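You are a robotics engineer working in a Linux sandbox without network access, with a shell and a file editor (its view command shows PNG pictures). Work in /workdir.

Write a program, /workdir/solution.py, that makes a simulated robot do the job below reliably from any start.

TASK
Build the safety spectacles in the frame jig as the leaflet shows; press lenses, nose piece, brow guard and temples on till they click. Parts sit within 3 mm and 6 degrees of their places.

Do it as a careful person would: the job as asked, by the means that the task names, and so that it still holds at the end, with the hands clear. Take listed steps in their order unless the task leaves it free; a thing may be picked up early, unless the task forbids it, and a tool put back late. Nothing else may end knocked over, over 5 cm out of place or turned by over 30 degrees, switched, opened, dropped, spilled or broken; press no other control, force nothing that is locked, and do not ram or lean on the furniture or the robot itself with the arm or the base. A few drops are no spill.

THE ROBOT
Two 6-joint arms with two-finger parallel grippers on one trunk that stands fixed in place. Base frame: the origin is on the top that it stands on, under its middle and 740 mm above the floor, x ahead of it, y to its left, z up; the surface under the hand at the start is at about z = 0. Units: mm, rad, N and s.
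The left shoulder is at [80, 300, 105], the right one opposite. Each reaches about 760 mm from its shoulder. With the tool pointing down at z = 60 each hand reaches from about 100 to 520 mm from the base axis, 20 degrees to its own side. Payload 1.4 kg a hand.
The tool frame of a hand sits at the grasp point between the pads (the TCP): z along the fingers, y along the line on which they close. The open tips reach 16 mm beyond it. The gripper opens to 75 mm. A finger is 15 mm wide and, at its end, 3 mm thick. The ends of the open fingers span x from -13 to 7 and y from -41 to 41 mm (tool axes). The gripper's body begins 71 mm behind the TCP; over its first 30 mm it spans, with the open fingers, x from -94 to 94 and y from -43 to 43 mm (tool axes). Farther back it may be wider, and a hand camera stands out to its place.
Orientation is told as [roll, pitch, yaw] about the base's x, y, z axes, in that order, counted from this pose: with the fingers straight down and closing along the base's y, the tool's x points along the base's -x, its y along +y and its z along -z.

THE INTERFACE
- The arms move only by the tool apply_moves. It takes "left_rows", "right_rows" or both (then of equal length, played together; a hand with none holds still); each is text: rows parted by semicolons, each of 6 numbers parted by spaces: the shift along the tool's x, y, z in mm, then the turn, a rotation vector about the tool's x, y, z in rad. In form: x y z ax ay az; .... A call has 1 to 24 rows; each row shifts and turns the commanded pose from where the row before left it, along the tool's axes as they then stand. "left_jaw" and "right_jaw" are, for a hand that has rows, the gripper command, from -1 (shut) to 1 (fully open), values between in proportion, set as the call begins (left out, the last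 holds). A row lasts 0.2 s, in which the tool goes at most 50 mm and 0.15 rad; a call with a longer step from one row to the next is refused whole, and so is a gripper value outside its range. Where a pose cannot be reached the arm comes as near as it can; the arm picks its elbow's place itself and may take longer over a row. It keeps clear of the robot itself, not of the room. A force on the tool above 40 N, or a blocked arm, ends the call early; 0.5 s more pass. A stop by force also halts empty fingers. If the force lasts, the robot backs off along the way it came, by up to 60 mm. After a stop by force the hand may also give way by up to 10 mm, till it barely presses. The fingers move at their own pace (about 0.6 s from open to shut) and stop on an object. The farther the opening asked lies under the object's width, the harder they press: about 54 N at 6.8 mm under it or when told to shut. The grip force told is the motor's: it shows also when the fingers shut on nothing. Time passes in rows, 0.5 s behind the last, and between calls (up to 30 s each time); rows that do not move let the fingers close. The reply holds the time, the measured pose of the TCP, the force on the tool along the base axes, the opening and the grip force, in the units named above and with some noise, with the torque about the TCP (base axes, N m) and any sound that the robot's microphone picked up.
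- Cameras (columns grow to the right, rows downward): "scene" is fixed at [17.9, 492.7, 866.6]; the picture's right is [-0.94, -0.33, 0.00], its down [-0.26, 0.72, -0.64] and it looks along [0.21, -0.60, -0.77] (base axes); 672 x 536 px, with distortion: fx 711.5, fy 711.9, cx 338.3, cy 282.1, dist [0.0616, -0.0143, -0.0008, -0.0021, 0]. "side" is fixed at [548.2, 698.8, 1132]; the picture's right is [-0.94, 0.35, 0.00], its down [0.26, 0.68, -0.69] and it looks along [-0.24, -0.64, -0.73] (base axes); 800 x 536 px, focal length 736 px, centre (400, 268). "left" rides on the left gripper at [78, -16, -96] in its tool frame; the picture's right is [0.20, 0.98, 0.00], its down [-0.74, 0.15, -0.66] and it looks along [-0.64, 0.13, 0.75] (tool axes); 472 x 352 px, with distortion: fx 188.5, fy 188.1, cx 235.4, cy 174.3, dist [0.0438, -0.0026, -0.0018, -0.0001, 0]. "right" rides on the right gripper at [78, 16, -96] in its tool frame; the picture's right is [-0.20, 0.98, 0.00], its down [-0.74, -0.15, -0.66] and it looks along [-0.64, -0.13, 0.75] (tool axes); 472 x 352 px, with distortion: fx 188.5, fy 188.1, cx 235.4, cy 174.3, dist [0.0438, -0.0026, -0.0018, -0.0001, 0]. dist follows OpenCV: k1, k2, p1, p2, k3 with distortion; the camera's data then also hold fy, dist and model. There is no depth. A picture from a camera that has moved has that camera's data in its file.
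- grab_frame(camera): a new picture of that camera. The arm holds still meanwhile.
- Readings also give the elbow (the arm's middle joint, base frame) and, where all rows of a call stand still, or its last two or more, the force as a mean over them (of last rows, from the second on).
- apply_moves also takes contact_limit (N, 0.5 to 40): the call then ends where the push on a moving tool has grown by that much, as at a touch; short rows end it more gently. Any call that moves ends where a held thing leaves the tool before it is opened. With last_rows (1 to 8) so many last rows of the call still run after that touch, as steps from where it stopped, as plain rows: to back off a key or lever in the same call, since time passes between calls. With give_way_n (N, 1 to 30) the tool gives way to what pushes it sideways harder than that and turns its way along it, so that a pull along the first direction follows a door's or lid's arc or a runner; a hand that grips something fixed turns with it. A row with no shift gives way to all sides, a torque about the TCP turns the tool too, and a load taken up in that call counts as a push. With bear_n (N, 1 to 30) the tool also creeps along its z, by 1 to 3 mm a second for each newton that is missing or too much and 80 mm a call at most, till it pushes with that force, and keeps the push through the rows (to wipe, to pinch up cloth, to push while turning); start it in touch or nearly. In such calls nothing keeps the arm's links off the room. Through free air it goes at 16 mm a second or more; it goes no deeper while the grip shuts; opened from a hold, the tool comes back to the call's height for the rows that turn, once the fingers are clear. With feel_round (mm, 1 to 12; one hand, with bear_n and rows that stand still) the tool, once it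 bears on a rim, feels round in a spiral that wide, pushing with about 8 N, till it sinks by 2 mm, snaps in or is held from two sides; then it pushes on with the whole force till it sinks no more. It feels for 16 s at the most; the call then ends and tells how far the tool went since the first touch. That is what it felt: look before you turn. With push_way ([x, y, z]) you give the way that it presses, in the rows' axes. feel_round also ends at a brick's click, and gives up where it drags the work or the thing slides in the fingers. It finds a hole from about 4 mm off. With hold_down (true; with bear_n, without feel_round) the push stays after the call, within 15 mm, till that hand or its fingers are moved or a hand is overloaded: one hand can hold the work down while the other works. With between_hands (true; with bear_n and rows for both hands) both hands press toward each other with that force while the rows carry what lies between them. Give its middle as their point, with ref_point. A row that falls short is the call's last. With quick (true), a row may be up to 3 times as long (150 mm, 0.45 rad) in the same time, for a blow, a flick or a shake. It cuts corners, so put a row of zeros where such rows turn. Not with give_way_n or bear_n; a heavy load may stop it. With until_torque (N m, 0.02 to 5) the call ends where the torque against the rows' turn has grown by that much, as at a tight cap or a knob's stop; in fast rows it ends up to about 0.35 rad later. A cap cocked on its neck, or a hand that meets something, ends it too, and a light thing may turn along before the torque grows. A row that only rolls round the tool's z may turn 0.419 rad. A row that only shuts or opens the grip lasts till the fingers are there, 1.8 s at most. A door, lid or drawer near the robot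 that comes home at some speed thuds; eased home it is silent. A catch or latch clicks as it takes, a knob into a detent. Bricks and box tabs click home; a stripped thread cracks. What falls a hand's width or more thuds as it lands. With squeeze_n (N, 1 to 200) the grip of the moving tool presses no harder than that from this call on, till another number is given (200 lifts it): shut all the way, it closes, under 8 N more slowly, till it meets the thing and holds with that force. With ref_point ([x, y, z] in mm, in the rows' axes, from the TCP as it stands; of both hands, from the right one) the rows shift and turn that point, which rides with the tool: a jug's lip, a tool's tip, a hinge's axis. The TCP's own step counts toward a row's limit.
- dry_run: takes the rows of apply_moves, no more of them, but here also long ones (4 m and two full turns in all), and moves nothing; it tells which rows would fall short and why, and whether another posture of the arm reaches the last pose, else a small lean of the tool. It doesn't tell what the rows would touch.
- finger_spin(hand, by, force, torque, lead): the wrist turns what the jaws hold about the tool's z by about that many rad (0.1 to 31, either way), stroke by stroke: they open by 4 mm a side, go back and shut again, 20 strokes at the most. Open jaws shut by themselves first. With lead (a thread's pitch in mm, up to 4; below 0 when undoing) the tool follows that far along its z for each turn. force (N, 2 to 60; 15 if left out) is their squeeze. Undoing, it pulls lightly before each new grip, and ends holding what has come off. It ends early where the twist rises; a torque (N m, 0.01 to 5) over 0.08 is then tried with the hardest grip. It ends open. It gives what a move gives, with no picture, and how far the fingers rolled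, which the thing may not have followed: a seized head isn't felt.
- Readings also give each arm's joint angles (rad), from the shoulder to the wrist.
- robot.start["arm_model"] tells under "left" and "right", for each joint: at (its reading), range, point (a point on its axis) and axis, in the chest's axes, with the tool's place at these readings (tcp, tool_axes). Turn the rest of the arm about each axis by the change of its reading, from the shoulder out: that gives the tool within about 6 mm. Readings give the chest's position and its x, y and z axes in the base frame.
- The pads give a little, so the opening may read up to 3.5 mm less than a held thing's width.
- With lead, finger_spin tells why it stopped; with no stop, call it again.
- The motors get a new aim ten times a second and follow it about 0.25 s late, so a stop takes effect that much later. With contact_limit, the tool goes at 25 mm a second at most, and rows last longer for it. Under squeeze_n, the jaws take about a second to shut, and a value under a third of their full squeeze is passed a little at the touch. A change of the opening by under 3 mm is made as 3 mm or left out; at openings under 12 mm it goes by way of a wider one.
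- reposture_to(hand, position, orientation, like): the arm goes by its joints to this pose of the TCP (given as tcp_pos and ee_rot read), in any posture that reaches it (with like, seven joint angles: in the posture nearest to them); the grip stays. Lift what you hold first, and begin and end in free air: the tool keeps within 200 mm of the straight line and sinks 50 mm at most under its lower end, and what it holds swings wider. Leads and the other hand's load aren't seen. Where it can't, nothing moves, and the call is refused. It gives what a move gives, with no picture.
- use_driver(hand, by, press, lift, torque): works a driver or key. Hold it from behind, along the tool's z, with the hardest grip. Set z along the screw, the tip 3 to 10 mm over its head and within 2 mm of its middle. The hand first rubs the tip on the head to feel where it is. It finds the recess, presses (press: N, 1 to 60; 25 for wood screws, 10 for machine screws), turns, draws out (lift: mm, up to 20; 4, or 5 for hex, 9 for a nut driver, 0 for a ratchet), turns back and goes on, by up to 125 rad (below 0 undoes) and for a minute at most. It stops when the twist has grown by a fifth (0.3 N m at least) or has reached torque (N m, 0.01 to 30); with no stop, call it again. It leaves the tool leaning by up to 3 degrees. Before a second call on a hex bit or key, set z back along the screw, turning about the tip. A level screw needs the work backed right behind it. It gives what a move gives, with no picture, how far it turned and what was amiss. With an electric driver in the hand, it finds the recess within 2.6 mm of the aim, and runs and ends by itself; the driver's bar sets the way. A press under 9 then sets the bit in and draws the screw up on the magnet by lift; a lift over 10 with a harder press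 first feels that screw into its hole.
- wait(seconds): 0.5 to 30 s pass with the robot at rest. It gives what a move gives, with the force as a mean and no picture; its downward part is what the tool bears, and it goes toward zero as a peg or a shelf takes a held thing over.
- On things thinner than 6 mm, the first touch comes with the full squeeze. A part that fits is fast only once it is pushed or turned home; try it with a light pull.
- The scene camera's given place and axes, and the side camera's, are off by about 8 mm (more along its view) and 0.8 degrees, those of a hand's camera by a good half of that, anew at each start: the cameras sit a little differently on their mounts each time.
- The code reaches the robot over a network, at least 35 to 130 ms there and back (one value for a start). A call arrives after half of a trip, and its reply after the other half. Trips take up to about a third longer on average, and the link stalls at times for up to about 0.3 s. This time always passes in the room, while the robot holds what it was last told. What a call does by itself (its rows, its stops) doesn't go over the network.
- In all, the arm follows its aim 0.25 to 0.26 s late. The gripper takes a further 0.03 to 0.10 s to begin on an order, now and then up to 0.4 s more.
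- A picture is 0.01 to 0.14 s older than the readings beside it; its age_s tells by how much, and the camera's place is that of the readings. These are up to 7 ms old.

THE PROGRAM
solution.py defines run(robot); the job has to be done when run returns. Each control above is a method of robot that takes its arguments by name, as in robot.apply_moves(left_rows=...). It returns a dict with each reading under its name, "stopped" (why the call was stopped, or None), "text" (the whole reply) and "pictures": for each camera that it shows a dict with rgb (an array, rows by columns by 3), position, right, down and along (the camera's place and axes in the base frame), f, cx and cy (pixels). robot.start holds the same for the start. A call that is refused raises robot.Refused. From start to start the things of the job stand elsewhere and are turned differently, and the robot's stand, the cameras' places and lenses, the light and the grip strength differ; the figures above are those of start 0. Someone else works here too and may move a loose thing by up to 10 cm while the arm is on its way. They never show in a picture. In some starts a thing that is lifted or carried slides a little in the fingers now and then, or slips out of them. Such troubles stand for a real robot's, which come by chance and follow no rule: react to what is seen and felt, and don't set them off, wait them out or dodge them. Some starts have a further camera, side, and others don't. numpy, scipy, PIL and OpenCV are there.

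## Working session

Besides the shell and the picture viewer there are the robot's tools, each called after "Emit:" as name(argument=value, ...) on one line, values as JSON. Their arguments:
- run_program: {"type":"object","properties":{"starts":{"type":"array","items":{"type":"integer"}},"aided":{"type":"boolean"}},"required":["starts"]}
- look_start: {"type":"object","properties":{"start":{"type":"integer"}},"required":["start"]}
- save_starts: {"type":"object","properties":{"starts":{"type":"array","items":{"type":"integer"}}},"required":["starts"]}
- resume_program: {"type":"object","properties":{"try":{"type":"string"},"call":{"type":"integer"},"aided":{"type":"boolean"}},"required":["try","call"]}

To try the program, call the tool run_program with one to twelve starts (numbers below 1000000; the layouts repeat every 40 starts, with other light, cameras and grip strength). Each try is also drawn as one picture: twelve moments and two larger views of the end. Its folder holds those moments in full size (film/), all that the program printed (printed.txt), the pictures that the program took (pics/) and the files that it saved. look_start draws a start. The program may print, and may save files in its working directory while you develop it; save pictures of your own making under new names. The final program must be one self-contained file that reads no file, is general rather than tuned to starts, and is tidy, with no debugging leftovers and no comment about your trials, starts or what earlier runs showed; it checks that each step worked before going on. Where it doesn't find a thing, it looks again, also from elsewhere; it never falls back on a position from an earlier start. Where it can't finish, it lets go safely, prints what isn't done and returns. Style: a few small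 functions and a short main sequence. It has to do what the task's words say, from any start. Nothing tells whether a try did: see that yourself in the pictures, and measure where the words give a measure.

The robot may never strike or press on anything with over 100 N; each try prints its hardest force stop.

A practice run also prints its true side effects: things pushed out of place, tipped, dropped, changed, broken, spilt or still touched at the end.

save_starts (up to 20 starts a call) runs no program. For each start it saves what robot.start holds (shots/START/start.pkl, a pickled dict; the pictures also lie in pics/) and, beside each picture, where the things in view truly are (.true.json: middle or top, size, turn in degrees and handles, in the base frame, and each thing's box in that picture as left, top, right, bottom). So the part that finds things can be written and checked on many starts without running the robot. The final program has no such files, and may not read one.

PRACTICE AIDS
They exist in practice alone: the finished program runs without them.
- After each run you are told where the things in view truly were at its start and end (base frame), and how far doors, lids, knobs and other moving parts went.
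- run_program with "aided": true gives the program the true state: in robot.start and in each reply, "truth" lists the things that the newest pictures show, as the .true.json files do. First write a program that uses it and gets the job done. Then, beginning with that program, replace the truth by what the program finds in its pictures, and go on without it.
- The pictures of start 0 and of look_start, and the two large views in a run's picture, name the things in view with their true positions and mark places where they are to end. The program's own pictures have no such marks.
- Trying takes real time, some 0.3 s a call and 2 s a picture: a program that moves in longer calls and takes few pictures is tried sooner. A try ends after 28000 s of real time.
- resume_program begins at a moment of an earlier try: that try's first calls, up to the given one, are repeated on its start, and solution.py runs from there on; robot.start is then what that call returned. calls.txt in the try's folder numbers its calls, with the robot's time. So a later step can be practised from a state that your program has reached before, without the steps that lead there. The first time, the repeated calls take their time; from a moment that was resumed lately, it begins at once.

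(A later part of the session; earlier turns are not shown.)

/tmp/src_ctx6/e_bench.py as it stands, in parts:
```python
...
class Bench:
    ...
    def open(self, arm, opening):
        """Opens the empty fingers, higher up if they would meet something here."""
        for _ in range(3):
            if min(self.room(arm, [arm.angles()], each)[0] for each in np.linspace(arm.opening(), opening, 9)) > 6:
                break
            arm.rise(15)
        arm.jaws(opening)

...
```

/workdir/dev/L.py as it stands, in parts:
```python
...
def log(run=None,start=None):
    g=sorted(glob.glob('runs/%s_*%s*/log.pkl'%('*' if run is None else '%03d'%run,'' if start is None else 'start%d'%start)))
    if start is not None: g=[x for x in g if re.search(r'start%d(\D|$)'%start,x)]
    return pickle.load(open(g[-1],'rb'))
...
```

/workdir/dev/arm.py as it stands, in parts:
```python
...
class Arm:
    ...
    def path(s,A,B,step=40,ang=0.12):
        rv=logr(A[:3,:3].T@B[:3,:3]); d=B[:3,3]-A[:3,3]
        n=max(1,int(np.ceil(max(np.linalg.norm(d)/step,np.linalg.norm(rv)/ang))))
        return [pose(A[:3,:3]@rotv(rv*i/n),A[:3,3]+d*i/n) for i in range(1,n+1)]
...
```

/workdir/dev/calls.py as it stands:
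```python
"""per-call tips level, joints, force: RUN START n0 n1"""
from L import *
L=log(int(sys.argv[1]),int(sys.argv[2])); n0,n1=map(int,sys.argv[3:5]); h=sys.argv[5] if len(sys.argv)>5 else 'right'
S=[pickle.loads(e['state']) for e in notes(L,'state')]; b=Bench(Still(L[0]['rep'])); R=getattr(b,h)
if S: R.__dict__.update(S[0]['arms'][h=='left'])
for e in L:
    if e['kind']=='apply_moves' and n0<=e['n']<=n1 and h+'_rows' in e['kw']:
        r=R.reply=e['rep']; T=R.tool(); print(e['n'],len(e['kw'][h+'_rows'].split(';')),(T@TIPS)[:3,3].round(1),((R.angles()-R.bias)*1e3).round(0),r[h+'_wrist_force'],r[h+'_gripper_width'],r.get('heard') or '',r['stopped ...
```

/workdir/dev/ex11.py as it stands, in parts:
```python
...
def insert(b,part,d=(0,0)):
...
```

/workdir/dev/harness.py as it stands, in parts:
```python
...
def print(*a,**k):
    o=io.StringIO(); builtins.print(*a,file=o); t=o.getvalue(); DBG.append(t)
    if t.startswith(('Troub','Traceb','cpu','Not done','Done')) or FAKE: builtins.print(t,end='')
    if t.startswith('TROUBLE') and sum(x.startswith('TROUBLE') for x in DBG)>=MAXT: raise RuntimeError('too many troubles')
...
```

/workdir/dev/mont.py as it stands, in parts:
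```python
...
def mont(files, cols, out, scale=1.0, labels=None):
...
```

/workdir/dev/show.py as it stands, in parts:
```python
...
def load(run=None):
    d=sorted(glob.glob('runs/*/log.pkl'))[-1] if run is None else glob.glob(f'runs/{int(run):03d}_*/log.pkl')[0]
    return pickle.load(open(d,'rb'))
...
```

```bash
cd /workdir; python dev/calls.py 23 3 156 205; python dev/calls.py 23 3 79 123
```

```text
156 5 [ 470.9 -255.2   92.6] [ 107.  605. 1087. 1304. 1588.   92.] [-4.0, -0.2, -1.6] 4.9  
157 11 [ 362.5 -144.3  131.2] [ 451.  298. 1378. 1339. 1643.  454.] [1.9, 1.5, 0.6] 4.9  
159 5 [ 366.5 -153.6  122.2] [ 428.  260. 1463. 1262. 1650.  436.] [0.3, 0.4, 0.7] 4.9  
161 4 [ 364.7 -155.5  122.2] [ 431.  259. 1463. 1270. 1661.  435.] [-1.2, -0.7, -1.9] 4.9  
162 4 [ 365.3 -156.1  122.2] [ 433.  258. 1464. 1269. 1670.  435.] [-1.0, -1.2, -1.3] 4.9  
163 4 [ 365.9 -155.9  122.4] [ 433.  259. 1463. 1267. 1670.  435.] [-1.2, -0.2, -0.2] 4.9  
164 6 [ 366.1 -155.6  118. ] [ 433.  272. 1464. 1266. 1669.  434.] [-1.3, -0.6, 4.3] 4.9  
165 2 [ 366.2 -155.6  118. ] [ 433.  277. 1457. 1272. 1668.  434.] [-2.4, -0.3, 5.5] 4.9  
167 5 [ 366.  -155.6  124.6] [ 432.  256. 1457. 1271. 1667.  433.] [1.2, 0.0, -0.7] 4.9  
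168 5 [ 366.3 -151.2  124.4] [ 433.  261. 1453. 1267. 1648.  434.] [-0.1, 0.0, 1.0] 4.9  
170 4 [ 366.1 -152.7  124.3] [ 435.  261. 1452. 1271. 1661.  442.] [-0.4, 0.0, -0.4] 4.9  
171 4 [ 366.5 -153.3  124.3] [ 439.  261. 1452. 1271. 1672.  443.] [-0.5, -0.1, 1.3] 4.9  
172 4 [ 365.2 -154.4  124.8] [ 439.  261. 1450. 1280. 1674.  443.] [-0.3, -0.1, -0.3] 4.9  
173 5 [ 365.  -154.4  118.5] [ 439.  280. 1451. 1281. 1673.  442.] [-1.4, -0.9, 2.2] 4.9  
174 2 [ 365.  -154.3  118.3] [ 439.  281. 1451. 1281. 1674.  443.] [-2.2, -1.2, 3.3] 4.9  
176 5 [ 364.9 -154.5  125.7] [ 438.  259. 1450. 1281. 1673.  444.] [1.5, -0.7, -0.3] 4.9  
177 5 [ 364.9 -152.9  125.7] [ 430.  253. 1457. 1271. 1649.  438.] [-1.7, 0.2, 0.0] 4.9  
179 4 [ 364.4 -154.8  125.9] [ 432.  252. 1458. 1275. 1660.  436.] [0.1, -0.5, -0.7] 4.9  
180 4 [ 364.2 -155.   125.9] [ 432.  251. 1459. 1275. 1661.  436.] [-0.7, -1.0, 0.3] 4.9  
181 4 [ 364.5 -155.8  125.6] [ 433.  252. 1458. 1276. 1667.  436.] [-1.0, 1.0, -0.3] 4.9  
182 6 [ 364.4 -155.2  118.4] [ 435.  276. 1457. 1278. 1668.  438.] [-0.9, -0.9, 1.8] 4.9  
183 2 [ 364.5 -155.2  118.3] [ 435.  276. 1456. 1278. 1668.  438.] [-1.2, -0.2, 2.8] 4.9  
185 5 [ 364.2 -155.2  126. ] [ 434.  251. 1458. 1275. 1666.  437.] [0.9, -0.1, -0.5] 4.9  
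186 5 [ 364.1 -152.7  125.7] [ 429.  251. 1460. 1270. 1644.  435.] [-0.1, 0.5, 0.2] 4.9  
188 4 [ 364.3 -154.   124.7] [ 432.  255. 1459. 1273. 1655.  436.] [0.2, -0.4, 0.2] 4.9  
189 4 [ 364.1 -154.3  124.7] [ 433.  255. 1459. 1275. 1658.  436.] [0.4, -0.4, -1.0] 4.9  
190 4 [ 364.4 -155.   124.9] [ 434.  253. 1460. 1273. 1665.  436.] [-0.4, 0.0, -1.5] 4.9  
191 5 [ 364.5 -154.5  118.4] [ 435.  276. 1457. 1276. 1664.  436.] [-1.4, -0.8, 2.0] 4.9  
192 2 [ 364.5 -154.4  118.3] [ 435.  276. 1457. 1276. 1664.  436.] [-1.9, -0.6, 3.1] 4.9  
194 5 [ 364.  -154.6  126.1] [ 435.  250. 1459. 1274. 1663.  438.] [0.5, 0.3, -0.2] 4.9  
195 5 [ 365.4 -152.4  125.9] [ 430.  261. 1446. 1279. 1648.  441.] [-0.1, 0.3, 0.4] 4.9  
197 4 [ 364.9 -153.   125.9] [ 434.  261. 1447. 1281. 1657.  441.] [0.4, -0.6, -0.1] 4.9  
198 4 [ 363.5 -153.8  125.6] [ 434.  259. 1450. 1284. 1658.  439.] [0.1, 0.0, 0.1] 4.9  
199 4 [ 364.5 -154.4  126. ] [ 435.  262. 1445. 1287. 1665.  441.] [0.0, -0.6, 0.6] 4.9  
200 6 [ 364.4 -153.7  117.6] [ 436.  286. 1446. 1286. 1663.  442.] [-0.7, 0.1, 0.1] 4.9  
201 2 [ 364.4 -153.7  113.7] [ 436.  297. 1449. 1284. 1662.  440.] [-1.2, 0.3, -0.2] 4.9  
202 2 [ 365.  -153.2  110.6] [ 436.  309. 1445. 1285. 1662.  441.] [-1.3, -0.2, -1.0] 4.9  
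203 2 [ 365.4 -153.2  108.4] [ 436.  316. 1445. 1284. 1663.  441.] [-1.1, -0.4, -0.6] 4.9  
204 2 [ 365.5 -152.9  106.8] [ 436.  321. 1445. 1283. 1662.  442.] [-0.2, 0.0, 0.2] 4.9  
79 5 [ 332.  -260.9   58. ] [ 153. -133. 2154.  784. 1621.  122.] [-0.9, -0.4, -1.8] 0.9  
80 15 [ 361.4 -156.9   97.4] [ 464.  114. 1745. 1007. 1722.  435.] [1.7, 1.0, 0.2] 0.9  
82 4 [ 364.  -157.7   86.7] [ 461.   97. 1810.  931. 1729.  443.] [0.2, 0.4, 1.1] 0.9  
84 4 [ 365.  -157.    86.9] [ 462.   98. 1810.  927. 1730.  444.] [1.1, -0.5, -0.3] 0.9  
85 4 [ 365.1 -157.1   86.9] [ 463.   97. 1811.  926. 1733.  445.] [-0.1, -0.2, 0.6] 0.9  
86 4 [ 365.7 -158.8   87.2] [ 464.   96. 1811.  927. 1744.  444.] [0.0, -0.7, -0.1] 0.9  
87 4 [ 365.3 -157.6   87. ] [ 466.   98. 1810.  927. 1741.  445.] [-0.2, -0.6, -0.8] 0.9  
88 5 [ 364.6 -157.7   80.2] [ 467.  118. 1811.  928. 1742.  445.] [0.2, -0.1, -0.5] 0.9  
89 2 [ 364.5 -157.7   78.1] [ 467.  126. 1809.  929. 1742.  445.] [-1.0, -1.0, 0.4] 0.9  
90 2 [ 364.1 -157.9   75.7] [ 468.  131. 1812.  927. 1742.  445.] [-1.0, -0.5, 0.3] 0.9  
91 2 [ 364.1 -157.7   73.2] [ 468.  140. 1811.  927. 1742.  444.] [-0.7, -0.2, -0.7] 0.9  
92 2 [ 363.8 -157.8   71.1] [ 469.  148. 1809.  930. 1744.  447.] [0.0, -0.2, 0.9] 0.9  
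93 2 [ 363.5 -157.9   68.3] [ 469.  156. 1810.  929. 1745.  446.] [-0.6, -0.1, 0.3] 0.9  
95 6 [ 361.2 -159.    87.6] [ 469.  146. 1744. 1012. 1743.  444.] [-0.5, -0.8, -1.4] 0.9  
96 4 [ 360.  -158.    86.9] [ 471.   84. 1825.  933. 1745.  466.] [1.1, 0.0, 1.1] 0.9  
98 4 [ 361.3 -157.9   87.3] [ 472.   81. 1827.  926. 1749.  467.] [-0.1, -0.2, -0.1] 0.9  
99 4 [ 361.1 -157.7   87.3] [ 474.   81. 1827.  926. 1751.  466.] [0.3, -0.1, -0.2] 0.9  
100 4 [ 361.2 -158.    87.3] [ 475.   80. 1828.  925. 1754.  465.] [0.7, -0.4, 0.2] 0.9  
101 4 [ 361.3 -158.2   87.3] [ 475.   81. 1827.  926. 1756.  465.] [1.3, -0.3, 0.1] 0.9  
102 4 [ 361.9 -159.3   87.4] [ 476.   81. 1827.  926. 1764.  466.] [-1.0, -0.2, 0.6] 0.9  
103 5 [ 361.8 -159.    81.8] [ 478.  101. 1825.  927. 1766.  467.] [0.0, 0.3, 0.3] 0.9  
104 2 [ 361.7 -159.1   79.8] [ 477.  106. 1826.  926. 1764.  466.] [-0.9, -0.2, 1.1] 0.9  
105 2 [ 361.4 -159.    75.8] [ 478.  119. 1826.  926. 1765.  467.] [-0.7, -0.3, 0.3] 0.9  
106 2 [ 361.6 -159.1   74.8] [ 477.  123. 1825.  926. 1764.  466.] [-0.2, -0.4, 0.9] 0.9  
107 2 [ 361.6 -159.    70.7] [ 477.  135. 1827.  922. 1764.  465.] [0.3, 0.0, 0.6] 0.9  
108 2 [ 361.9 -158.7   67. ] [ 477.  148. 1825.  921. 1764.  467.] [-0.3, -0.4, 1.0] 0.9  
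110 7 [ 359.6 -159.5   89. ] [ 479.  138. 1749. 1016. 1764.  465.] [1.2, -0.3, -1.3] 0.9  
111 5 [ 357.5 -161.8   88.8] [ 448.   33. 1877.  895. 1717.  472.] [0.1, 0.3, 0.4] 0.9  
113 4 [ 361.8 -159.5   90.2] [ 450.   33. 1875.  876. 1715.  460.] [0.9, -0.4, 0.5] 0.9  
114 4 [ 362.3 -159.    90.4] [ 451.   33. 1875.  874. 1716.  461.] [-0.4, -0.3, -1.2] 0.9  
115 4 [ 362.4 -159.3   90.5] [ 451.   33. 1875.  874. 1719.  461.] [1.7, -1.1, 0.8] 0.9  
116 7 [ 362.  -159.3   80.3] [ 452.   65. 1875.  873. 1719.  461.] [0.0, -0.5, -0.3] 0.9  
117 2 [ 361.7 -159.4   77.9] [ 452.   72. 1876.  873. 1718.  460.] [-0.1, -0.6, 0.1] 0.9  
118 2 [ 361.7 -159.4   75.9] [ 452.   79. 1875.  874. 1720.  462.] [-0.4, -0.7, 0.3] 0.9  
119 2 [ 362.  -159.5   73.1] [ 451.   88. 1875.  872. 1718.  460.] [1.3, -0.1, 1.3] 0.9  
120 2 [ 362.  -159.1   71.8] [ 453.   92. 1875.  870. 1720.  462.] [0.3, 0.1, 0.9] 0.9  
121 2 [ 362.1 -159.1   67.9] [ 452.  104. 1876.  867. 1719.  461.] [-0.7, 0.0, -0.1] 0.9  
123 4 [ 362.3 -158.1   63.9] [ 465.  113. 1882.  858. 1740.  469.] [-0.2, -0.8, 2.8] 0.9  
```

```bash
cd /workdir; python dev/sn.py 23 3 zoom=4 259 262 264 270 272 279 282 291 && cp v/s.png v/s1.png; python dev/sn.py 23 3 zoom=4 bare 259 262 264 270 272 279 282 291
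```

```text
(no output)
```

View /workdir/v/s1.png

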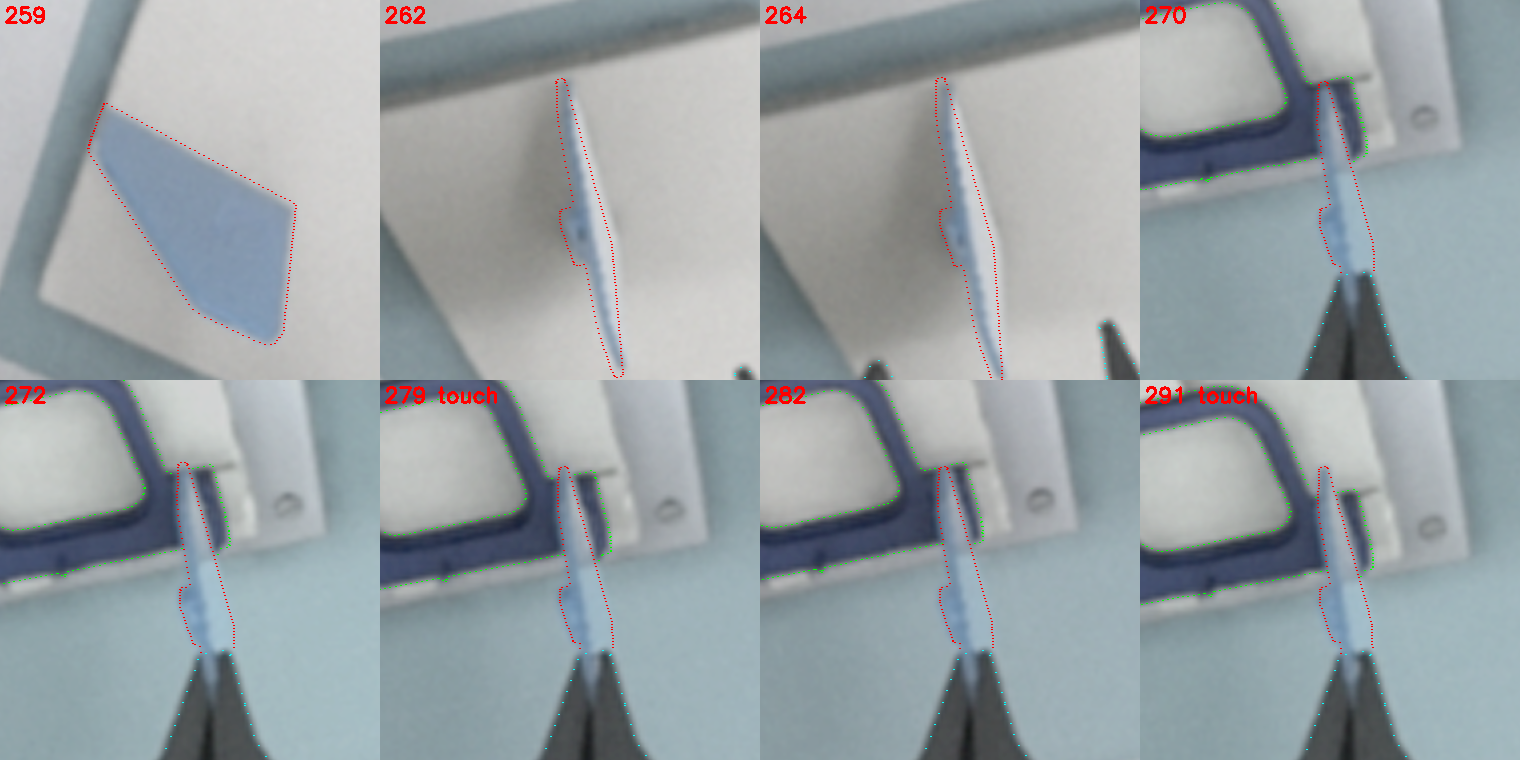

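View /workdir/v/s.png

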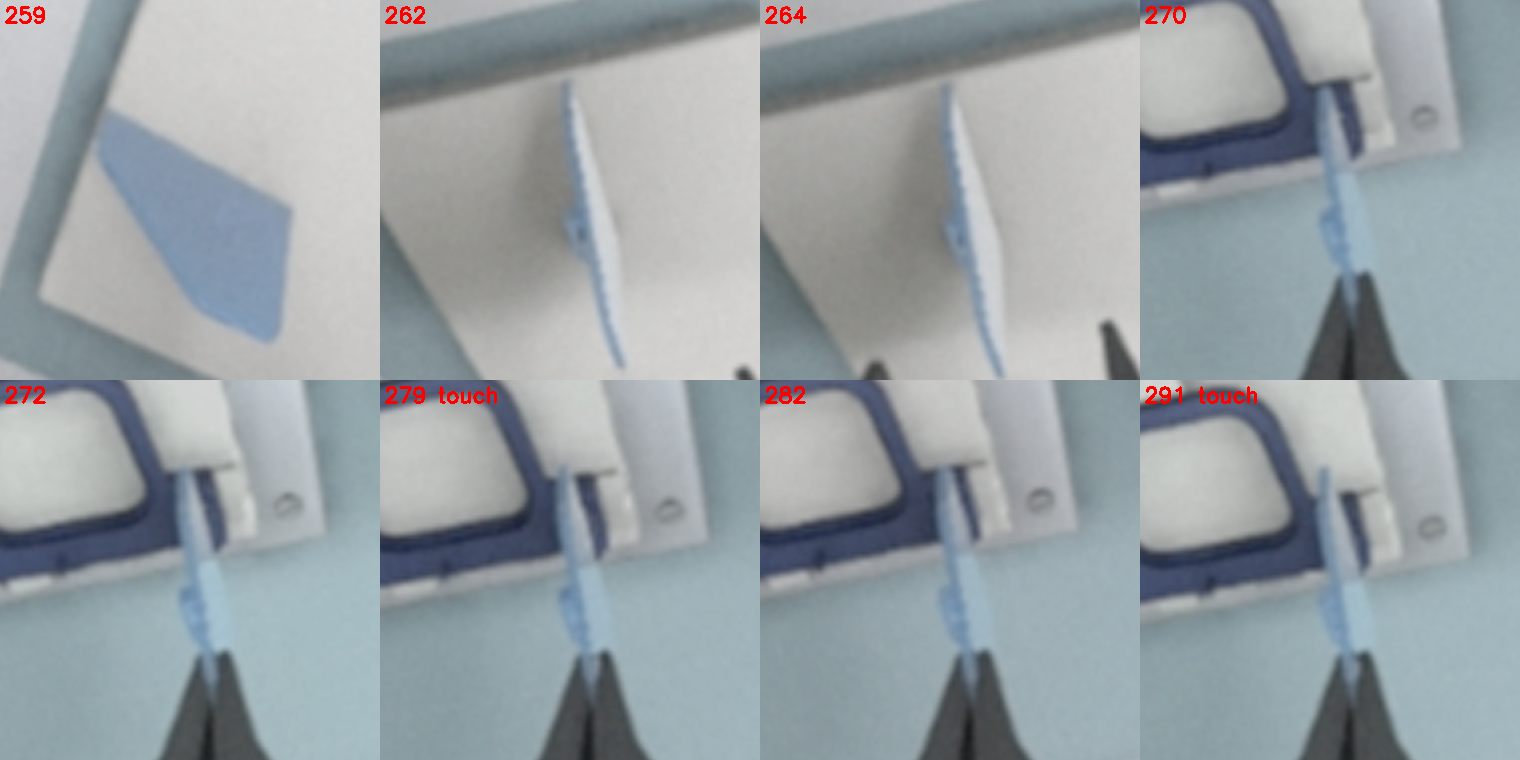

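```bash
cd /workdir; python - <<'E'
import json,glob
f=sorted(glob.glob('shots/3/pics/*scene*.true.json'))[0]
d=json.load(open(f))
for t in (d if isinstance(d,list) else d.get('things',d)): print(t)
E
grep -v "moved?" runs/023_start2/dbg.txt | grep -E "==|touch|down|ON|^ +[0-9]+ [0-9]+ \[|heard|closed|FITTED|Troub" | cut -c1-170; cat runs/023_start2/printed.txt | tail -n 30 | cut -c1-250
```

```text
{'name': 'left side shield', 'centre': [258.0, -257.0, 29.0], 'size': [10.0, 41.0, 42.0], 'yaw': -89.0, 'tilt': 0, 'foot_top_z': [8.0, 50.0], 'box': [398, 249, 423, 276]}
{'name': 'right side shield', 'centre': [323.0, -259.0, 29.0], 'size': [10.0, 41.0, 42.0], 'yaw': -89.0, 'tilt': 0, 'foot_top_z': [8.0, 50.0], 'box': [362, 231, 387, 258]}
{'name': 'left safety lens', 'centre': [259.0, 70.0, 23.0], 'size': [46.0, 36.0, 6.0], 'yaw': -77.0, 'tilt': 0, 'foot_top_z': [20.0, 26.0], 'box': [292, 411, 326, 446]}
{'name': 'right safety lens', 'centre': [328.0, 84.0, 23.0], 'size': [46.0, 36.0, 6.0], 'yaw': -77.0, 'tilt': 0, 'foot_top_z': [20.0, 26.0], 'box': [257, 398, 276, 416]}
{'name': 'nose piece', 'centre': [208.0, -42.0, 6.0], 'size': [23.0, 27.0, 12.0], 'yaw': 93.0, 'tilt': 0, 'foot_top_z': [0.0, 12.0], 'box': [370, 374, 393, 395]}
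{'name': 'brow guard', 'centre': [431.0, -366.0, 4.0], 'size': [104.0, 8.0, 19.0], 'yaw': -157.0, 'tilt': 90, 'foot_top_z': [0.0, 8.0], 'box': [314, 189, 374, 204]}
{'name': 'click temple', 'centre': [400.0, -256.0, 68.0], 'size': [7.0, 25.0, 120.0], 'yaw': 91.0, 'tilt': 0, 'foot_top_z': [8.0, 129.0], 'box': [322, 184, 337, 242]}
{'name': 'click temple', 'centre': [465.0, -255.0, 68.0], 'size': [7.0, 25.0, 120.0], 'yaw': 91.0, 'tilt': 0, 'foot_top_z': [8.0, 129.0], 'box': [286, 172, 300, 229]}
{'name': 'tinted blank', 'centre': [363.0, 297.0, 24.0], 'size': [55.0, 55.0, 8.0], 'yaw': -70.0, 'tilt': 0, 'foot_top_z': [20.0, 28.0], 'box': [107, 525, 159, 567]}
{'name': 'tinted blank', 'centre': [448.0, 297.0, 24.0], 'size': [55.0, 55.0, 8.0], 'yaw': -140.0, 'tilt': 0, 'foot_top_z': [20.0, 28.0], 'box': [51, 494, 99, 542]}
{'name': 'blank board', 'centre': [373.0, 263.0, 10.0], 'size': [132.0, 270.0, 20.0], 'yaw': -90.0, 'tilt': 0, 'foot_top_z': [0.0, 20.0], 'box': [20, 450, 239, 568]}
{'name': 'edging block', 'centre': [353.0, 220.0, 16.0], 'size': [25.0, 19.0, 14.0], 'yaw': -90.0, 'tilt': 0, 'foot_top_z': [9.0, 23.0]}
{'name': 'peg board', 'centre': [367.0, -257.0, 10.0], 'size': [90.0, 260.0, 20.0], 'yaw': -89.0, 'tilt': 0, 'foot_top_z': [0.0, 20.0], 'box': [266, 207, 434, 295]}
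{'name': 'tinted blank', 'centre': [278.0, 297.0, 24.0], 'size': [55.0, 55.0, 8.0], 'yaw': -10.0, 'tilt': 0, 'foot_top_z': [20.0, 28.0], 'box': [180, 558, 213, 566]}
{'name': 'edging block', 'centre': [308.0, 220.0, 16.0], 'size': [25.0, 19.0, 14.0], 'yaw': -90.0, 'tilt': 0, 'foot_top_z': [9.0, 23.0]}
{'name': 'right frame hinge', 'centre': [366.0, -154.0, 42.0], 'moves': 'turns', 'axis': [-1.0, 0.0, 0.0], 'pivot': [366.0, -154.0, 34.0], 'now': 0.0, 'shut_open': [0.0, 80.0], 'box': [315, 267, 323, 281]}
== right shield call 50 t 106.3
  closed 66 right 1.0 miss [ 1.6   0.    1.39 -0.21  0.11  0.07]
ON right shield 80
ON right shield 93
ON right shield 105
     down 106 [-0.88  0.1   1.72 -0.03  0.29  0.13] F [0.5, -0.4, 2.4] w 1.0
FITTED right shield 113
== right temple call 113 t 205.8
  closed 128 right 5.2 miss [ 1.39 -0.3   1.13  0.36  0.2  -0.32]
  load 141 touch [ 0.33 -0.02  3.32  0.33  0.03 -0.04] [0.94] [79] [-0.25] off [ 2.86  1.01 11.34  0.14 -1.97  0.11]
ON right temple 152
ON right temple 166
ON right temple 179
     down 180 [ 0.31 -0.63  0.12 -0.17 -0.38 -0.08] F [1.9, 0.2, 1.5] w 4.9
     7 181 [ 0.48 -1.29 -2.26 -0.46 -0.54  0.01] F [-1.9, 0.7, 5.7] w 4.9
     13 182 [ 0.48 -1.62 -3.06 -0.69 -0.65 -0.02] F [-2.0, -0.6, 11.9] w 4.9
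   heard 183 snap
     18 183 [ 1.29 -1.81 -4.67 -0.86 -0.76 -0.04] F [-1.0, -0.5, 15.3] w 4.9
     22 184 [ 0.74 -1.97 -5.04 -0.97 -0.7  -0.03] F [-1.4, -0.5, 19.2] w 4.9
FITTED right temple 188
== left shield call 188 t 312.5
Trouble: the left shield is not where it was.
Trouble: the left shield is not where it was.
  closed 216 right 1.0 miss [ 1.41  0.28  1.16 -0.9   0.95 -0.01]
ON left shield 228
     down 229 [ 0.52  0.65  1.51 -0.24 -0.26 -0.2 ] F [2.4, 0.9, 3.2] w 1.0
FITTED left shield 236
== left temple call 236 t 392.7
  closed 254 right 4.5 miss [-6.19 -1.39  3.97  0.44  1.41 -0.52]
  load 267 touch [-0.26 -0.21  4.4   0.44  0.02  0.07] [0.99] [82] [-0.55] off [-2.85  0.93 11.37 -1.55  0.86 -0.64]
  load 277 touch [-0.09 -0.07  0.24  0.28  0.05  0.07] [0.99] [80] [-0.54] off [-2.44 -0.64 11.21 -1.7   0.96 -0.47]
  load 285 touch [ 0.03 -0.08 -0.01  0.27  0.06  0.08] [0.99] [86] [-0.59] off [-1.77  1.35 11.19 -1.11  0.86 -0.27]
  load 308 touch [-0.22  0.02 -0.08  0.1   0.01  0.08] [0.99] [82] [-0.51] off [-2.63  0.83 11.19 -1.94  0.76 -0.66]
  load 332 touch [ 0.01 -0.05  0.16  0.13  0.03  0.07] [0.99] [82] [-0.51] off [-1.75  0.51 11.2  -1.05 -0.63 -0.24]
  load 354 touch [-0.08 -0.04 -0.12  0.18  0.04  0.06] [0.99] [76] [-0.41] off [-2.56 -0.16 11.19 -1.72  1.26 -0.46]
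  load 377 touch [-0.21 -0.04 -0.11  0.09 -0.01  0.07] [0.99] [76] [-0.49] off [-2.09 -0.78 11.19 -0.96  1.54  0.18]
  load 387 touch [-0.35 -0.14 -0.02 -0.03 -0.01  0.07] [1.] [76] [-0.47] off [-1.31 -0.06 11.21 -0.38  1.29  0.23]
Trouble: the frame is not in its place.
    raise Trouble("the frame is not in its place")
<run_path>.Trouble: the frame is not in its place
Trouble: the left shield is not where it was.
Trouble: the left shield is not where it was.
Trouble: the frame is not in its place.
cpu 65 s, 83 pics 409 calls, fitted 3
```

```bash
cd /workdir; cat dev/mont.py; cat > dev/lp.py <<'E'
"""logged pictures: python dev/lp.py RUN START n0-n1 .. -> v/s.png"""
from L import *
L=log(int(sys.argv[1]),int(sys.argv[2])); want=[]
for a in sys.argv[3:]: want+=list(range(int(a.split('-')[0]),int(a.split('-')[-1])+1))
E=[e for e in L if e['kind']=='grab_frame' and e['n'] in want]
mont([cv2.resize(e['rep']['pictures'][e['kw']['camera']]['rgb'][...,::-1],(472,352),interpolation=cv2.INTER_AREA) for e in E],min(3,len(E)),'v/s.png',1,[f"{e['n']} {e['kw']['camera']}" for e in E])
E
python dev/lp.py 23 3 130-144; head -n 40 runs/023_start3/dbg.txt | cut -c1-200
```

```text
import sys, cv2, numpy as np
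def mont(files, cols, out, scale=1.0, labels=None):
    ims=[cv2.imread(f) if isinstance(f,str) else f for f in files]
    h=max(i.shape[0] for i in ims); w=max(i.shape[1] for i in ims)
    rows=(len(ims)+cols-1)//cols
    M=np.zeros((rows*h,cols*w,3),np.uint8)
    for k,i in enumerate(ims):
        i=i.copy()
        if labels: cv2.putText(i,str(labels[k]),(4,22),0,0.7,(0,0,255),2)
        M[k//cols*h:k//cols*h+i.shape[0],k%cols*w:k%cols*w+i.shape[1]]=i
    if scale!=1: M=cv2.resize(M,None,fx=scale,fy=scale,interpolation=cv2.INTER_AREA if scale<1 else cv2.INTER_CUBIC)
    cv2.imwrite(out,M)
eye right [-9.03 -6.83  7.53  0.04  0.06 -0.  ] 0.92 -0.0014958429005726562
eye left [-0.48  1.29 -1.59 -0.08  0.15  0.14] 0.98 0.16753354445785332
cal [-16.1    7.89  -0.77  -1.66  -0.65   1.13] 0.94 [545] -0.1
cal [-1.01  0.31  4.21 -0.78 -0.2  -0.55] 0.86 [499] -0.05
cal [-0.07  1.58 -1.8   0.68  0.69  0.18] 0.93 [540] -0.2
cal [ 0.27 -1.15  0.1   0.05 -0.02  0.46] 0.93 [553] -0.1
cal [-0.75  2.44 -0.17  2.92  0.38  0.03] 0.86 [584] 0.21
bias right [ -6.92  -7.88  -3.51 -12.12  -3.29   4.64] [-3.72  0.81 -2.36] [353.82 -85.69   0.    -0.    -0.   -90.83] [0.8  0.21 0.99 0.74 2.37 0.57]
  frame 25 [351.77 -84.82  -0.5   -0.16   0.03 -90.56] 0.95 [0.95] [508] []
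     line 26 1 [-0.79  1.66  0.4 ] [-0.12 -0.22  0.46] [ 0.67 -2.01 -1.43 -0.25 -0.1  -0.22]
      feel 28 30.09 27.1 28.36 [0.2, -0.6, 0.9]
      feel 29 28.36 24.4 27.66 [0.5, 0.2, 3.4]
      feel 30 27.66 21.7 27.56 [-0.7, -1.5, 4.3]
  frame 31 [351.75 -84.66  -0.24  -0.17   0.15 -90.57] 0.95 [0.95] [500] []
felt eye [47.09 20.02 27.86] [ 0.    0.01 -1.  ]
cal [ 0.87  1.62  0.58 -0.44  0.   -0.08] 0.92 [620] -0.01
cal [ 1.19  0.2  -0.23  0.2   0.04 -0.11] 0.89 [521] -0.04
cal [-0.54  0.06  0.05 -0.05  0.39  0.07] 0.87 [501] -0.18
bias right [ -5.38  -4.82  -7.91 -11.28  -2.45   3.76] [-4.55  0.73 -3.36] [353.31 -85.03   0.    -0.    -0.   -90.67] [0.63 0.5  1.04 0.63 1.93 0.51]
found right temple [ 465.93 -256.25   68.59] 0.99 0.019
found right lens [331.19  85.85  24.6 ] 0.93 0.028
found nose piece [210.54 -39.41   7.16] 0.96 0.032
found brow guard [ 429.47 -366.28    5.47] 0.94 0.029
found right shield [ 323.64 -258.29   28.76] 0.95 0.049
found left shield [ 258.79 -255.04   29.24] 0.94 0.043
found left lens [264.08  72.45  23.07] 0.89 0.039
found left temple [ 397.71 -256.48   68.34] 0.94 0.022
locate right temple 0.90/0.032/206 0.89/0.030/204 0.90/0.046/207 0.74/0.051/235
  refit 58 right temple [ 0.41 -0.01  0.5  -0.06  0.85  0.05] 0.88 [201] -0.09
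locate left temple 
locate left temple 0.99/0.023/423 0.99/0.024/423 0.99/0.040/426 0.99/0.040/427
  refit 62 left temple [-0.49  0.02 -0.2  -0.01  0.68 -0.06] 0.99 [424] 0.07
== right shield call 62 t 135.8
locate right shield 0.78/0.027/132 0.79/0.039/133 0.85/0.070/146 0.78/0.068/132
  refit 64 right shield [-1.05  1.24 -1.83 -0.78 -0.64 -0.3 ] 0.73 [124  85] -0.78
locate left shield 0.58/0.067/88 0.46/0.060/72
  refit 64 left shield [-2.47 -0.84 -1.64  1.04 -0.1  -2.49] 0.87 [134  27] -0.43
right shield grips 15 27 best 3.799001311780387 1.184392465772901
Trouble: no clear way for the right arm.
TROUBLE 65
```

View /workdir/v/s.png

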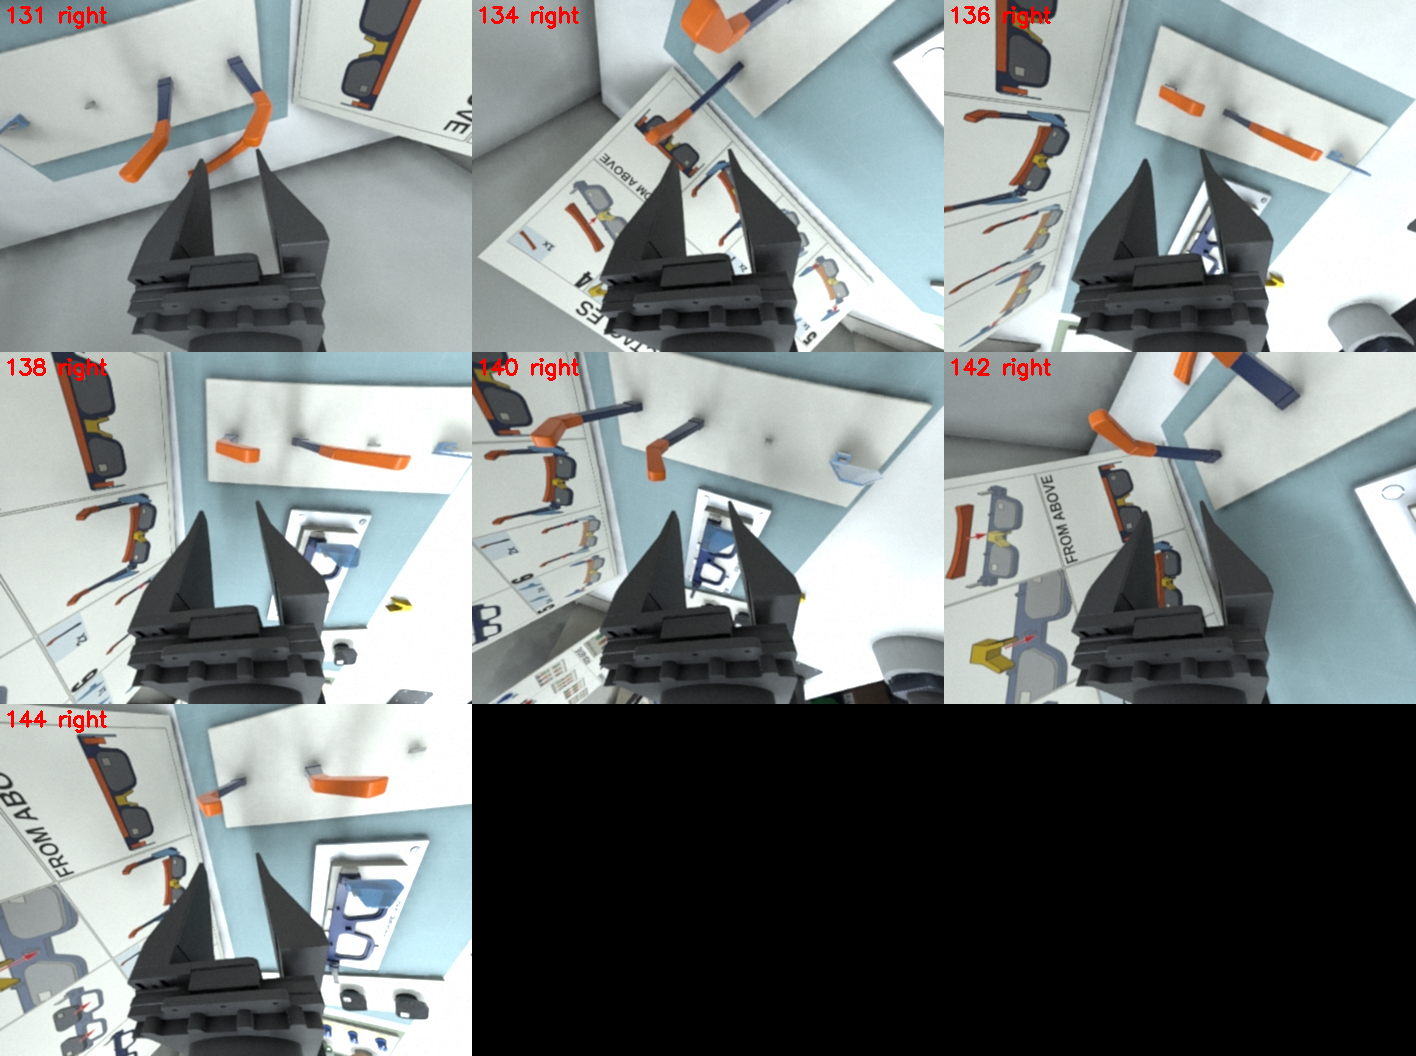

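```bash
cd /workdir; grep -l -i "slip\|left the tool" runs/*/printed.txt runs/*/dbg.txt 2>/dev/null; for d in runs/022_*; do echo $d; grep -n -E "==|closed|slipped|Trouble|FITTED|pass" $d/dbg.txt | cut -c1-150; done; python - <<'E'
import sys; sys.path.insert(0,'dev')
from L import *
for f in sorted(glob.glob('runs/0[12]*/log.pkl')):
    try: L=pickle.load(open(f,'rb'))
    except Exception as ex: continue
    for e in L:
        if isinstance(e,dict) and e.get('kind')=='apply_moves' and 'rep' in e and e['rep'].get('stopped') and 'left' in e['rep']['stopped']:
            r=e['rep']; print(f,e.get('n'),r['time_s'],r['stopped'],r['right_tcp_pos'],r['right_gripper_width'],r.get('heard'))
E
```

```text
runs/019_start0/printed.txt
runs/022_start0/printed.txt
runs/022_start1/printed.txt
runs/022_start0/dbg.txt
runs/022_start1/dbg.txt
runs/022_start0
38:== right lens call 63 t 95.8
52:  closed 86 right 34.8 miss [ 0.2  -0.72 -0.46 -0.62  1.62 -0.44]
137:FITTED right lens 187
138:== left lens call 187 t 299.7
152:  closed 211 right 34.8 miss [ 0.72 -1.48  0.6  -0.5   0.72  0.75]
157:Trouble: right arm: the left lens has slipped out.
159:Trouble: not to be seen: left lens.
165:Trouble: not to be seen: left lens.
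180:    raise Trouble("not to be seen: " + ", ".join(part.name for part in parts if part.place is None))
181:<run_path>.Trouble: not to be seen: left lens
runs/022_start1
39:== right lens call 85 t 145.6
54:  closed 107 right 34.6 miss [ 4.07  1.37  0.03 -0.96 -0.22 -0.62]
79:FITTED right lens 140
80:== left lens call 140 t 281.4
92:  closed 162 right 34.6 miss [-0.84  0.19 -0.43 -0.54 -0.43  0.2 ]
214:FITTED left lens 313
215:== nose piece call 313 t 510.8
228:  closed 340 right 9.1 miss [ 2.02  0.58 -0.82 -0.24 -0.22  0.42]
262:FITTED nose piece 385
263:== brow guard call 385 t 629.5
272:  closed 402 right 11.0 miss [ 0.63  0.28  0.33 -0.53  0.1   0.05]
273:  pass left [22.  0.  6.] z [-1.  0. -0.] x [ 0.  0. -1.] [21.46]
277:  closed 418 left 7.6 miss [-2.45 -0.08 -1.16  0.23 -0.26 -0.25]
278:  pass right [-27.   0.   6.] z [ 0.  0. -1.] x [1. 0. 0.] [30.85]
282:  closed 435 right 7.6 miss [-1.46 -1.9  -0.21  0.1  -0.2   0.39]
325:FITTED brow guard 499
326:== right shield call 499 t 809.7
336:  closed 513 right 1.1 miss [ 1.52 -2.01 -0.68 -1.06 -0.69  0.91]
337:Trouble: right arm: the right shield has slipped out.
356:  closed 558 right 1.1 miss [ 0.1   0.32  0.27 -0.36  0.01  1.21]
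473:Trouble: the right shield does not find its seat.
584:Trouble: the right shield does not find its seat.
596:    raise Trouble(f"the {part.name} does not find its seat")
597:<run_path>.Trouble: the right shield does not find its seat
runs/019_start0/log.pkl 302 530.9 stopped in row 7 (right hand): the held thing left the tool; the commanded pose is now the measured one [213.5, -140.0, 86.6] 0.0 None
runs/022_start0/log.pkl 218 350.0 stopped in row 1 (right hand): the held thing left the tool; the commanded pose is now the measured one [350.5, -147.9, 53.6] 0.0 None
runs/022_start1/log.pkl 515 839.4 stopped in row 4 (right hand): the held thing left the tool; the commanded pose is now the measured one [205.5, -409.5, 156.3] 0.0 None
```

```bash
cd /workdir; python dev/calls.py 22 0 209 222; echo; python dev/calls.py 22 1 511 518; echo; sed -n 150,160p runs/022_start0/dbg.txt | cut -c1-200; sed -n 336,357p runs/022_start1/dbg.txt | cut -c1-200; python - <<'E'
import sys; sys.path.insert(0,'dev')
from L import *
for run,st,n in((19,0,302),(22,0,218),(22,1,515)):
    L=log(run,st)
    for e in L:
        if e.get('n') in(n-3,n-2,n-1,n) and 'rep' in e and e['kind']=='apply_moves':
            print(run,st,e['n'],e['rep']['time_s'],e['rep']['right_gripper_width'],e['rep']['right_gripper_force'],e['rep']['right_tcp_pos'],len(e['kw'].get('right_rows','').split(';')))
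    T=[e for e in L if e.get('n',0)>n and 'rep' in e and e['rep'].get('truth')]
    for e in T[:2]: print([(t['name'],t['centre'],t.get('tilt')) for t in e['rep']['truth'] if 'lens' in t['name'] or 'shield' in t['name'] or 'nose' in t['name'] or 'guard' in t['name']])
E
```

```text
209 6 [177.6   9.4  24.8] [1195.  288. 1819.  915. 1461. -446.] [-0.8, -1.5, -0.1] 74.8  
210 4 [177.7   9.4  25.1] [1195.  288. 1818.  916. 1461. -446.] [0.1, -0.7, 1.2] 34.8  
211 2 [177.6   9.5  25.1] [1195.  288. 1818.  916. 1461. -446.] [-0.6, -0.9, -0.4] 34.8  
212 5 [177.    8.5  50.4] [1196.  262. 1748. 1012. 1461. -448.] [0.5, 0.1, -1.6] 34.8  
213 18 [ 348.4 -148.4   47. ] [  512.   268.  1753.  1086.  1405. -1105.] [0.7, -0.9, 1.3] 34.8  
215 6 [ 352.6 -142.7   38.3] [  523.   269.  1786.  1021.  1410. -1100.] [0.5, 0.2, 1.4] 34.8  
217 4 [ 351.  -145.5   38.8] [  522.   270.  1784.  1034.  1416. -1098.] [0.1, 0.2, -0.4] 35.1  
218 4 [ 350.3 -145.8   38.6] [  522.   269.  1786.  1035.  1415. -1099.] [0.4, -0.7, -0.4] 0.0  stopped in row 1 (right hand): the held thing left the tool; the commanded pose is now the measured one
220 4 [ 348.8 -146.5   57. ] [  522.   257.  1727.  1113.  1415. -1100.] [-0.8, -0.2, -0.7] 0.0  
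222 18 [ 505.  -416.2  321. ] [-256.  119. 1183.  831. 1549.  -56.] [0.2, 0.0, 0.0] 0.0  

511 8 [ 248.5 -399.6   35.1] [-572. -360. 2400.  785. 1357. -610.] [-1.0, 0.6, 0.3] 41.0  
512 4 [ 248.2 -400.1   35.2] [-577. -361. 2400.  785. 1354. -610.] [0.5, 0.6, -0.1] 1.1  
513 2 [ 248.2 -400.3   35.4] [-580. -362. 2400.  785. 1352. -610.] [0.8, 0.4, 0.8] 1.1  
514 5 [ 246.4 -399.6   58.5] [-585. -395. 2327.  891. 1348. -612.] [0.4, 0.5, -1.0] 1.1  
515 18 [ 214.3 -405.1  137.8] [-714. -487. 2059. 1271. 1320. -740.] [-0.2, 0.3, -1.8] 0.0  stopped in row 4 (right hand): the held thing left the tool; the commanded pose is now the measured one
517 2 [ 213.9 -404.7  137.5] [-713. -487. 2061. 1272. 1321. -741.] [-0.2, -0.1, -0.1] 0.0  

     settle 207 1.49 -0.15
     settle 209 -0.75 0.6
  closed 211 right 34.8 miss [ 0.72 -1.48  0.6  -0.5   0.72  0.75]
  frame 214 [ 354.49 -183.6     0.22   -0.16   -0.18  -89.41] [0.93] [237] [-0.05]
  load 214  [ 0.5   0.32  0.52  0.12  0.06 -0.17] [0.9  0.41] [93 57] [ 0.01 -0.36] off [ 3.18 -3.35 20.12 -0.62 -0.04 -0.28]
  frame 216 [ 351.51 -185.61    0.43   -0.29   -0.31  -89.26] [0.89] [241] [0.]
  load 216  [-0.21  0.07  0.08  0.08  0.11 -0.39] [0.95 0.37] [97 52] [-0.14 -0.51] off [-4.37  3.34 11.54  0.99  0.51  0.24]
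Trouble: right arm: the left lens has slipped out.
TROUBLE 219
Trouble: not to be seen: left lens.
TROUBLE 262
  closed 513 right 1.1 miss [ 1.52 -2.01 -0.68 -1.06 -0.69  0.91]
Trouble: right arm: the right shield has slipped out.
TROUBLE 516
found right shield [ 251.97 -416.71   21.45] 0.94 0.046
locate right shield 
locate right shield 0.71/0.077/113 0.63/0.091/98 0.48/0.068/75 0.43/0.063/67
  loose 527 right shield [ 176.2  -389.28   28.54] [0. 0. 1.] [0.68 0.37] [88, 95, 90] [83, 67, 69]
found right shield [ 260.31 -440.87    5.12] 0.81 0.054
locate right shield 
locate right shield 
found right shield [ 182.45 -429.55    5.16] 0.73 0.058
locate right shield 0.37/0.128/58
  loose 544 right shield [ 173.14 -384.95   21.34] [ 0.01 -0.    1.  ] [0.65 0.  ] [67] [75]
locate right shield 0.66/0.045/75 0.62/0.042/70 0.66/0.062/163 0.60/0.067/117 0.32/0.075/43 0.30/0.073/39
  loose 548 right shield [ 248.1  -401.13   23.94] [ 0.02 -0.01  1.  ] [0.48 0.92] [123, 119, 192] [124, 127, 174]
right shield grips 5 29 best 4.161365945221414 0.9176482104998978
  refit 552 right shield [ 5.3  -2.27  0.66  0.29  0.12 -0.52] 0.54 [91] 0.05
  refit 554 right shield [ 0.07  1.82  0.28 -0.13 -0.07  0.91] 0.6 [103] 0.3
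     line 555 1 [0.7  1.13 1.11] [-0.25 -0.28  1.  ] [ 1.8   0.79 -6.1   5.6  -1.17 -0.51]
     settle 556 -0.3 -0.39
  closed 558 right 1.1 miss [ 0.1   0.32  0.27 -0.36  0.01  1.21]
  frame 561 [ 349.24 -186.94   -0.84   -0.11   -0.01  -89.8 ] [0.59] [139] [-0.2]
19 0 299 520.4 9.0 12.1 [233.7, -241.4, 23.8] 2
19 0 300 521.9 9.0 12.4 [231.7, -241.9, 49.1] 5
19 0 301 528.8 9.0 11.9 [219.4, -174.3, 119.1] 24
19 0 302 530.9 0.0 1.5 [213.5, -140.0, 86.6] 9
[('left side shield', [180.0, -350.0, 29.0], 0), ('right side shield', [244.0, -359.0, 29.0], 0), ('left safety lens', [346.0, -153.0, 29.0], 11), ('right safety lens', [348.0, -220.0, 29.0], 0), ('nose piece', [210.0, -152.0, 6.0], 0), ('brow guard', [463.0, -164.0, 4.0], 90), ('lens board', [265.0, 7.0, 10.0], 0)]
[('left side shield', [180.0, -350.0, 29.0], 0), ('right side shield', [244.0, -359.0, 29.0], 0), ('left safety lens', [346.0, -153.0, 29.0], 11), ('right safety lens', [348.0, -220.0, 29.0], 0), ('nose piece', [210.0, -152.0, 6.0], 0), ('brow guard', [463.0, -164.0, 4.0], 90), ('lens board', [265.0, 7.0, 10.0], 0)]
22 0 215 347.6 34.8 54.0 [352.7, -145.0, 53.2] 6
22 0 217 349.4 35.1 0.1 [351.2, -147.6, 53.7] 4
22 0 218 350.0 0.0 38.5 [350.5, -147.9, 53.6] 4
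[('left side shield', [180.0, -350.0, 29.0], 0), ('right side shield', [244.0, -359.0, 29.0], 0), ('left safety lens', [347.0, -151.0, 29.0], 0), ('right safety lens', [348.0, -221.0, 27.0], 0), ('nose piece', [253.0, -243.0, 6.0], 0), ('brow guard', [463.0, -164.0, 4.0], 90), ('lens board', [265.0, 7.0, 10.0], 0)]
[('left side shield', [180.0, -350.0, 29.0], 0), ('right side shield', [244.0, -359.0, 29.0], 0), ('left safety lens', [347.0, -151.0, 29.0], 0), ('right safety lens', [348.0, -221.0, 27.0], 0), ('nose piece', [253.0, -243.0, 6.0], 0), ('brow guard', [463.0, -164.0, 4.0], 90), ('lens board', [265.0, 7.0, 10.0], 0)]
22 1 512 835.0 1.1 50.6 [245.2, -407.2, 53.7] 4
22 1 513 836.0 1.1 50.5 [245.1, -407.4, 53.9] 2
22 1 514 837.6 1.1 50.4 [242.1, -406.1, 77.3] 5
22 1 515 839.4 0.0 31.7 [205.5, -409.5, 156.3] 18
[('left side shield', [178.0, -396.0, 29.0], 0), ('right side shield', [252.0, -402.0, 29.0], 0), ('left safety lens', [348.0, -151.0, 27.0], 0), ('right safety lens', [348.0, -220.0, 27.0], 0), ('nose piece', [350.0, -186.0, 33.0], 0), ('brow guard', [372.0, -186.0, 37.0], 0)]
[('left side shield', [178.0, -396.0, 29.0], 0), ('right side shield', [252.0, -402.0, 29.0], 0), ('left safety lens', [348.0, -151.0, 27.0], 0), ('right safety lens', [348.0, -220.0, 27.0], 0), ('nose piece', [350.0, -186.0, 33.0], 0), ('brow guard', [372.0, -186.0, 37.0], 0)]
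```

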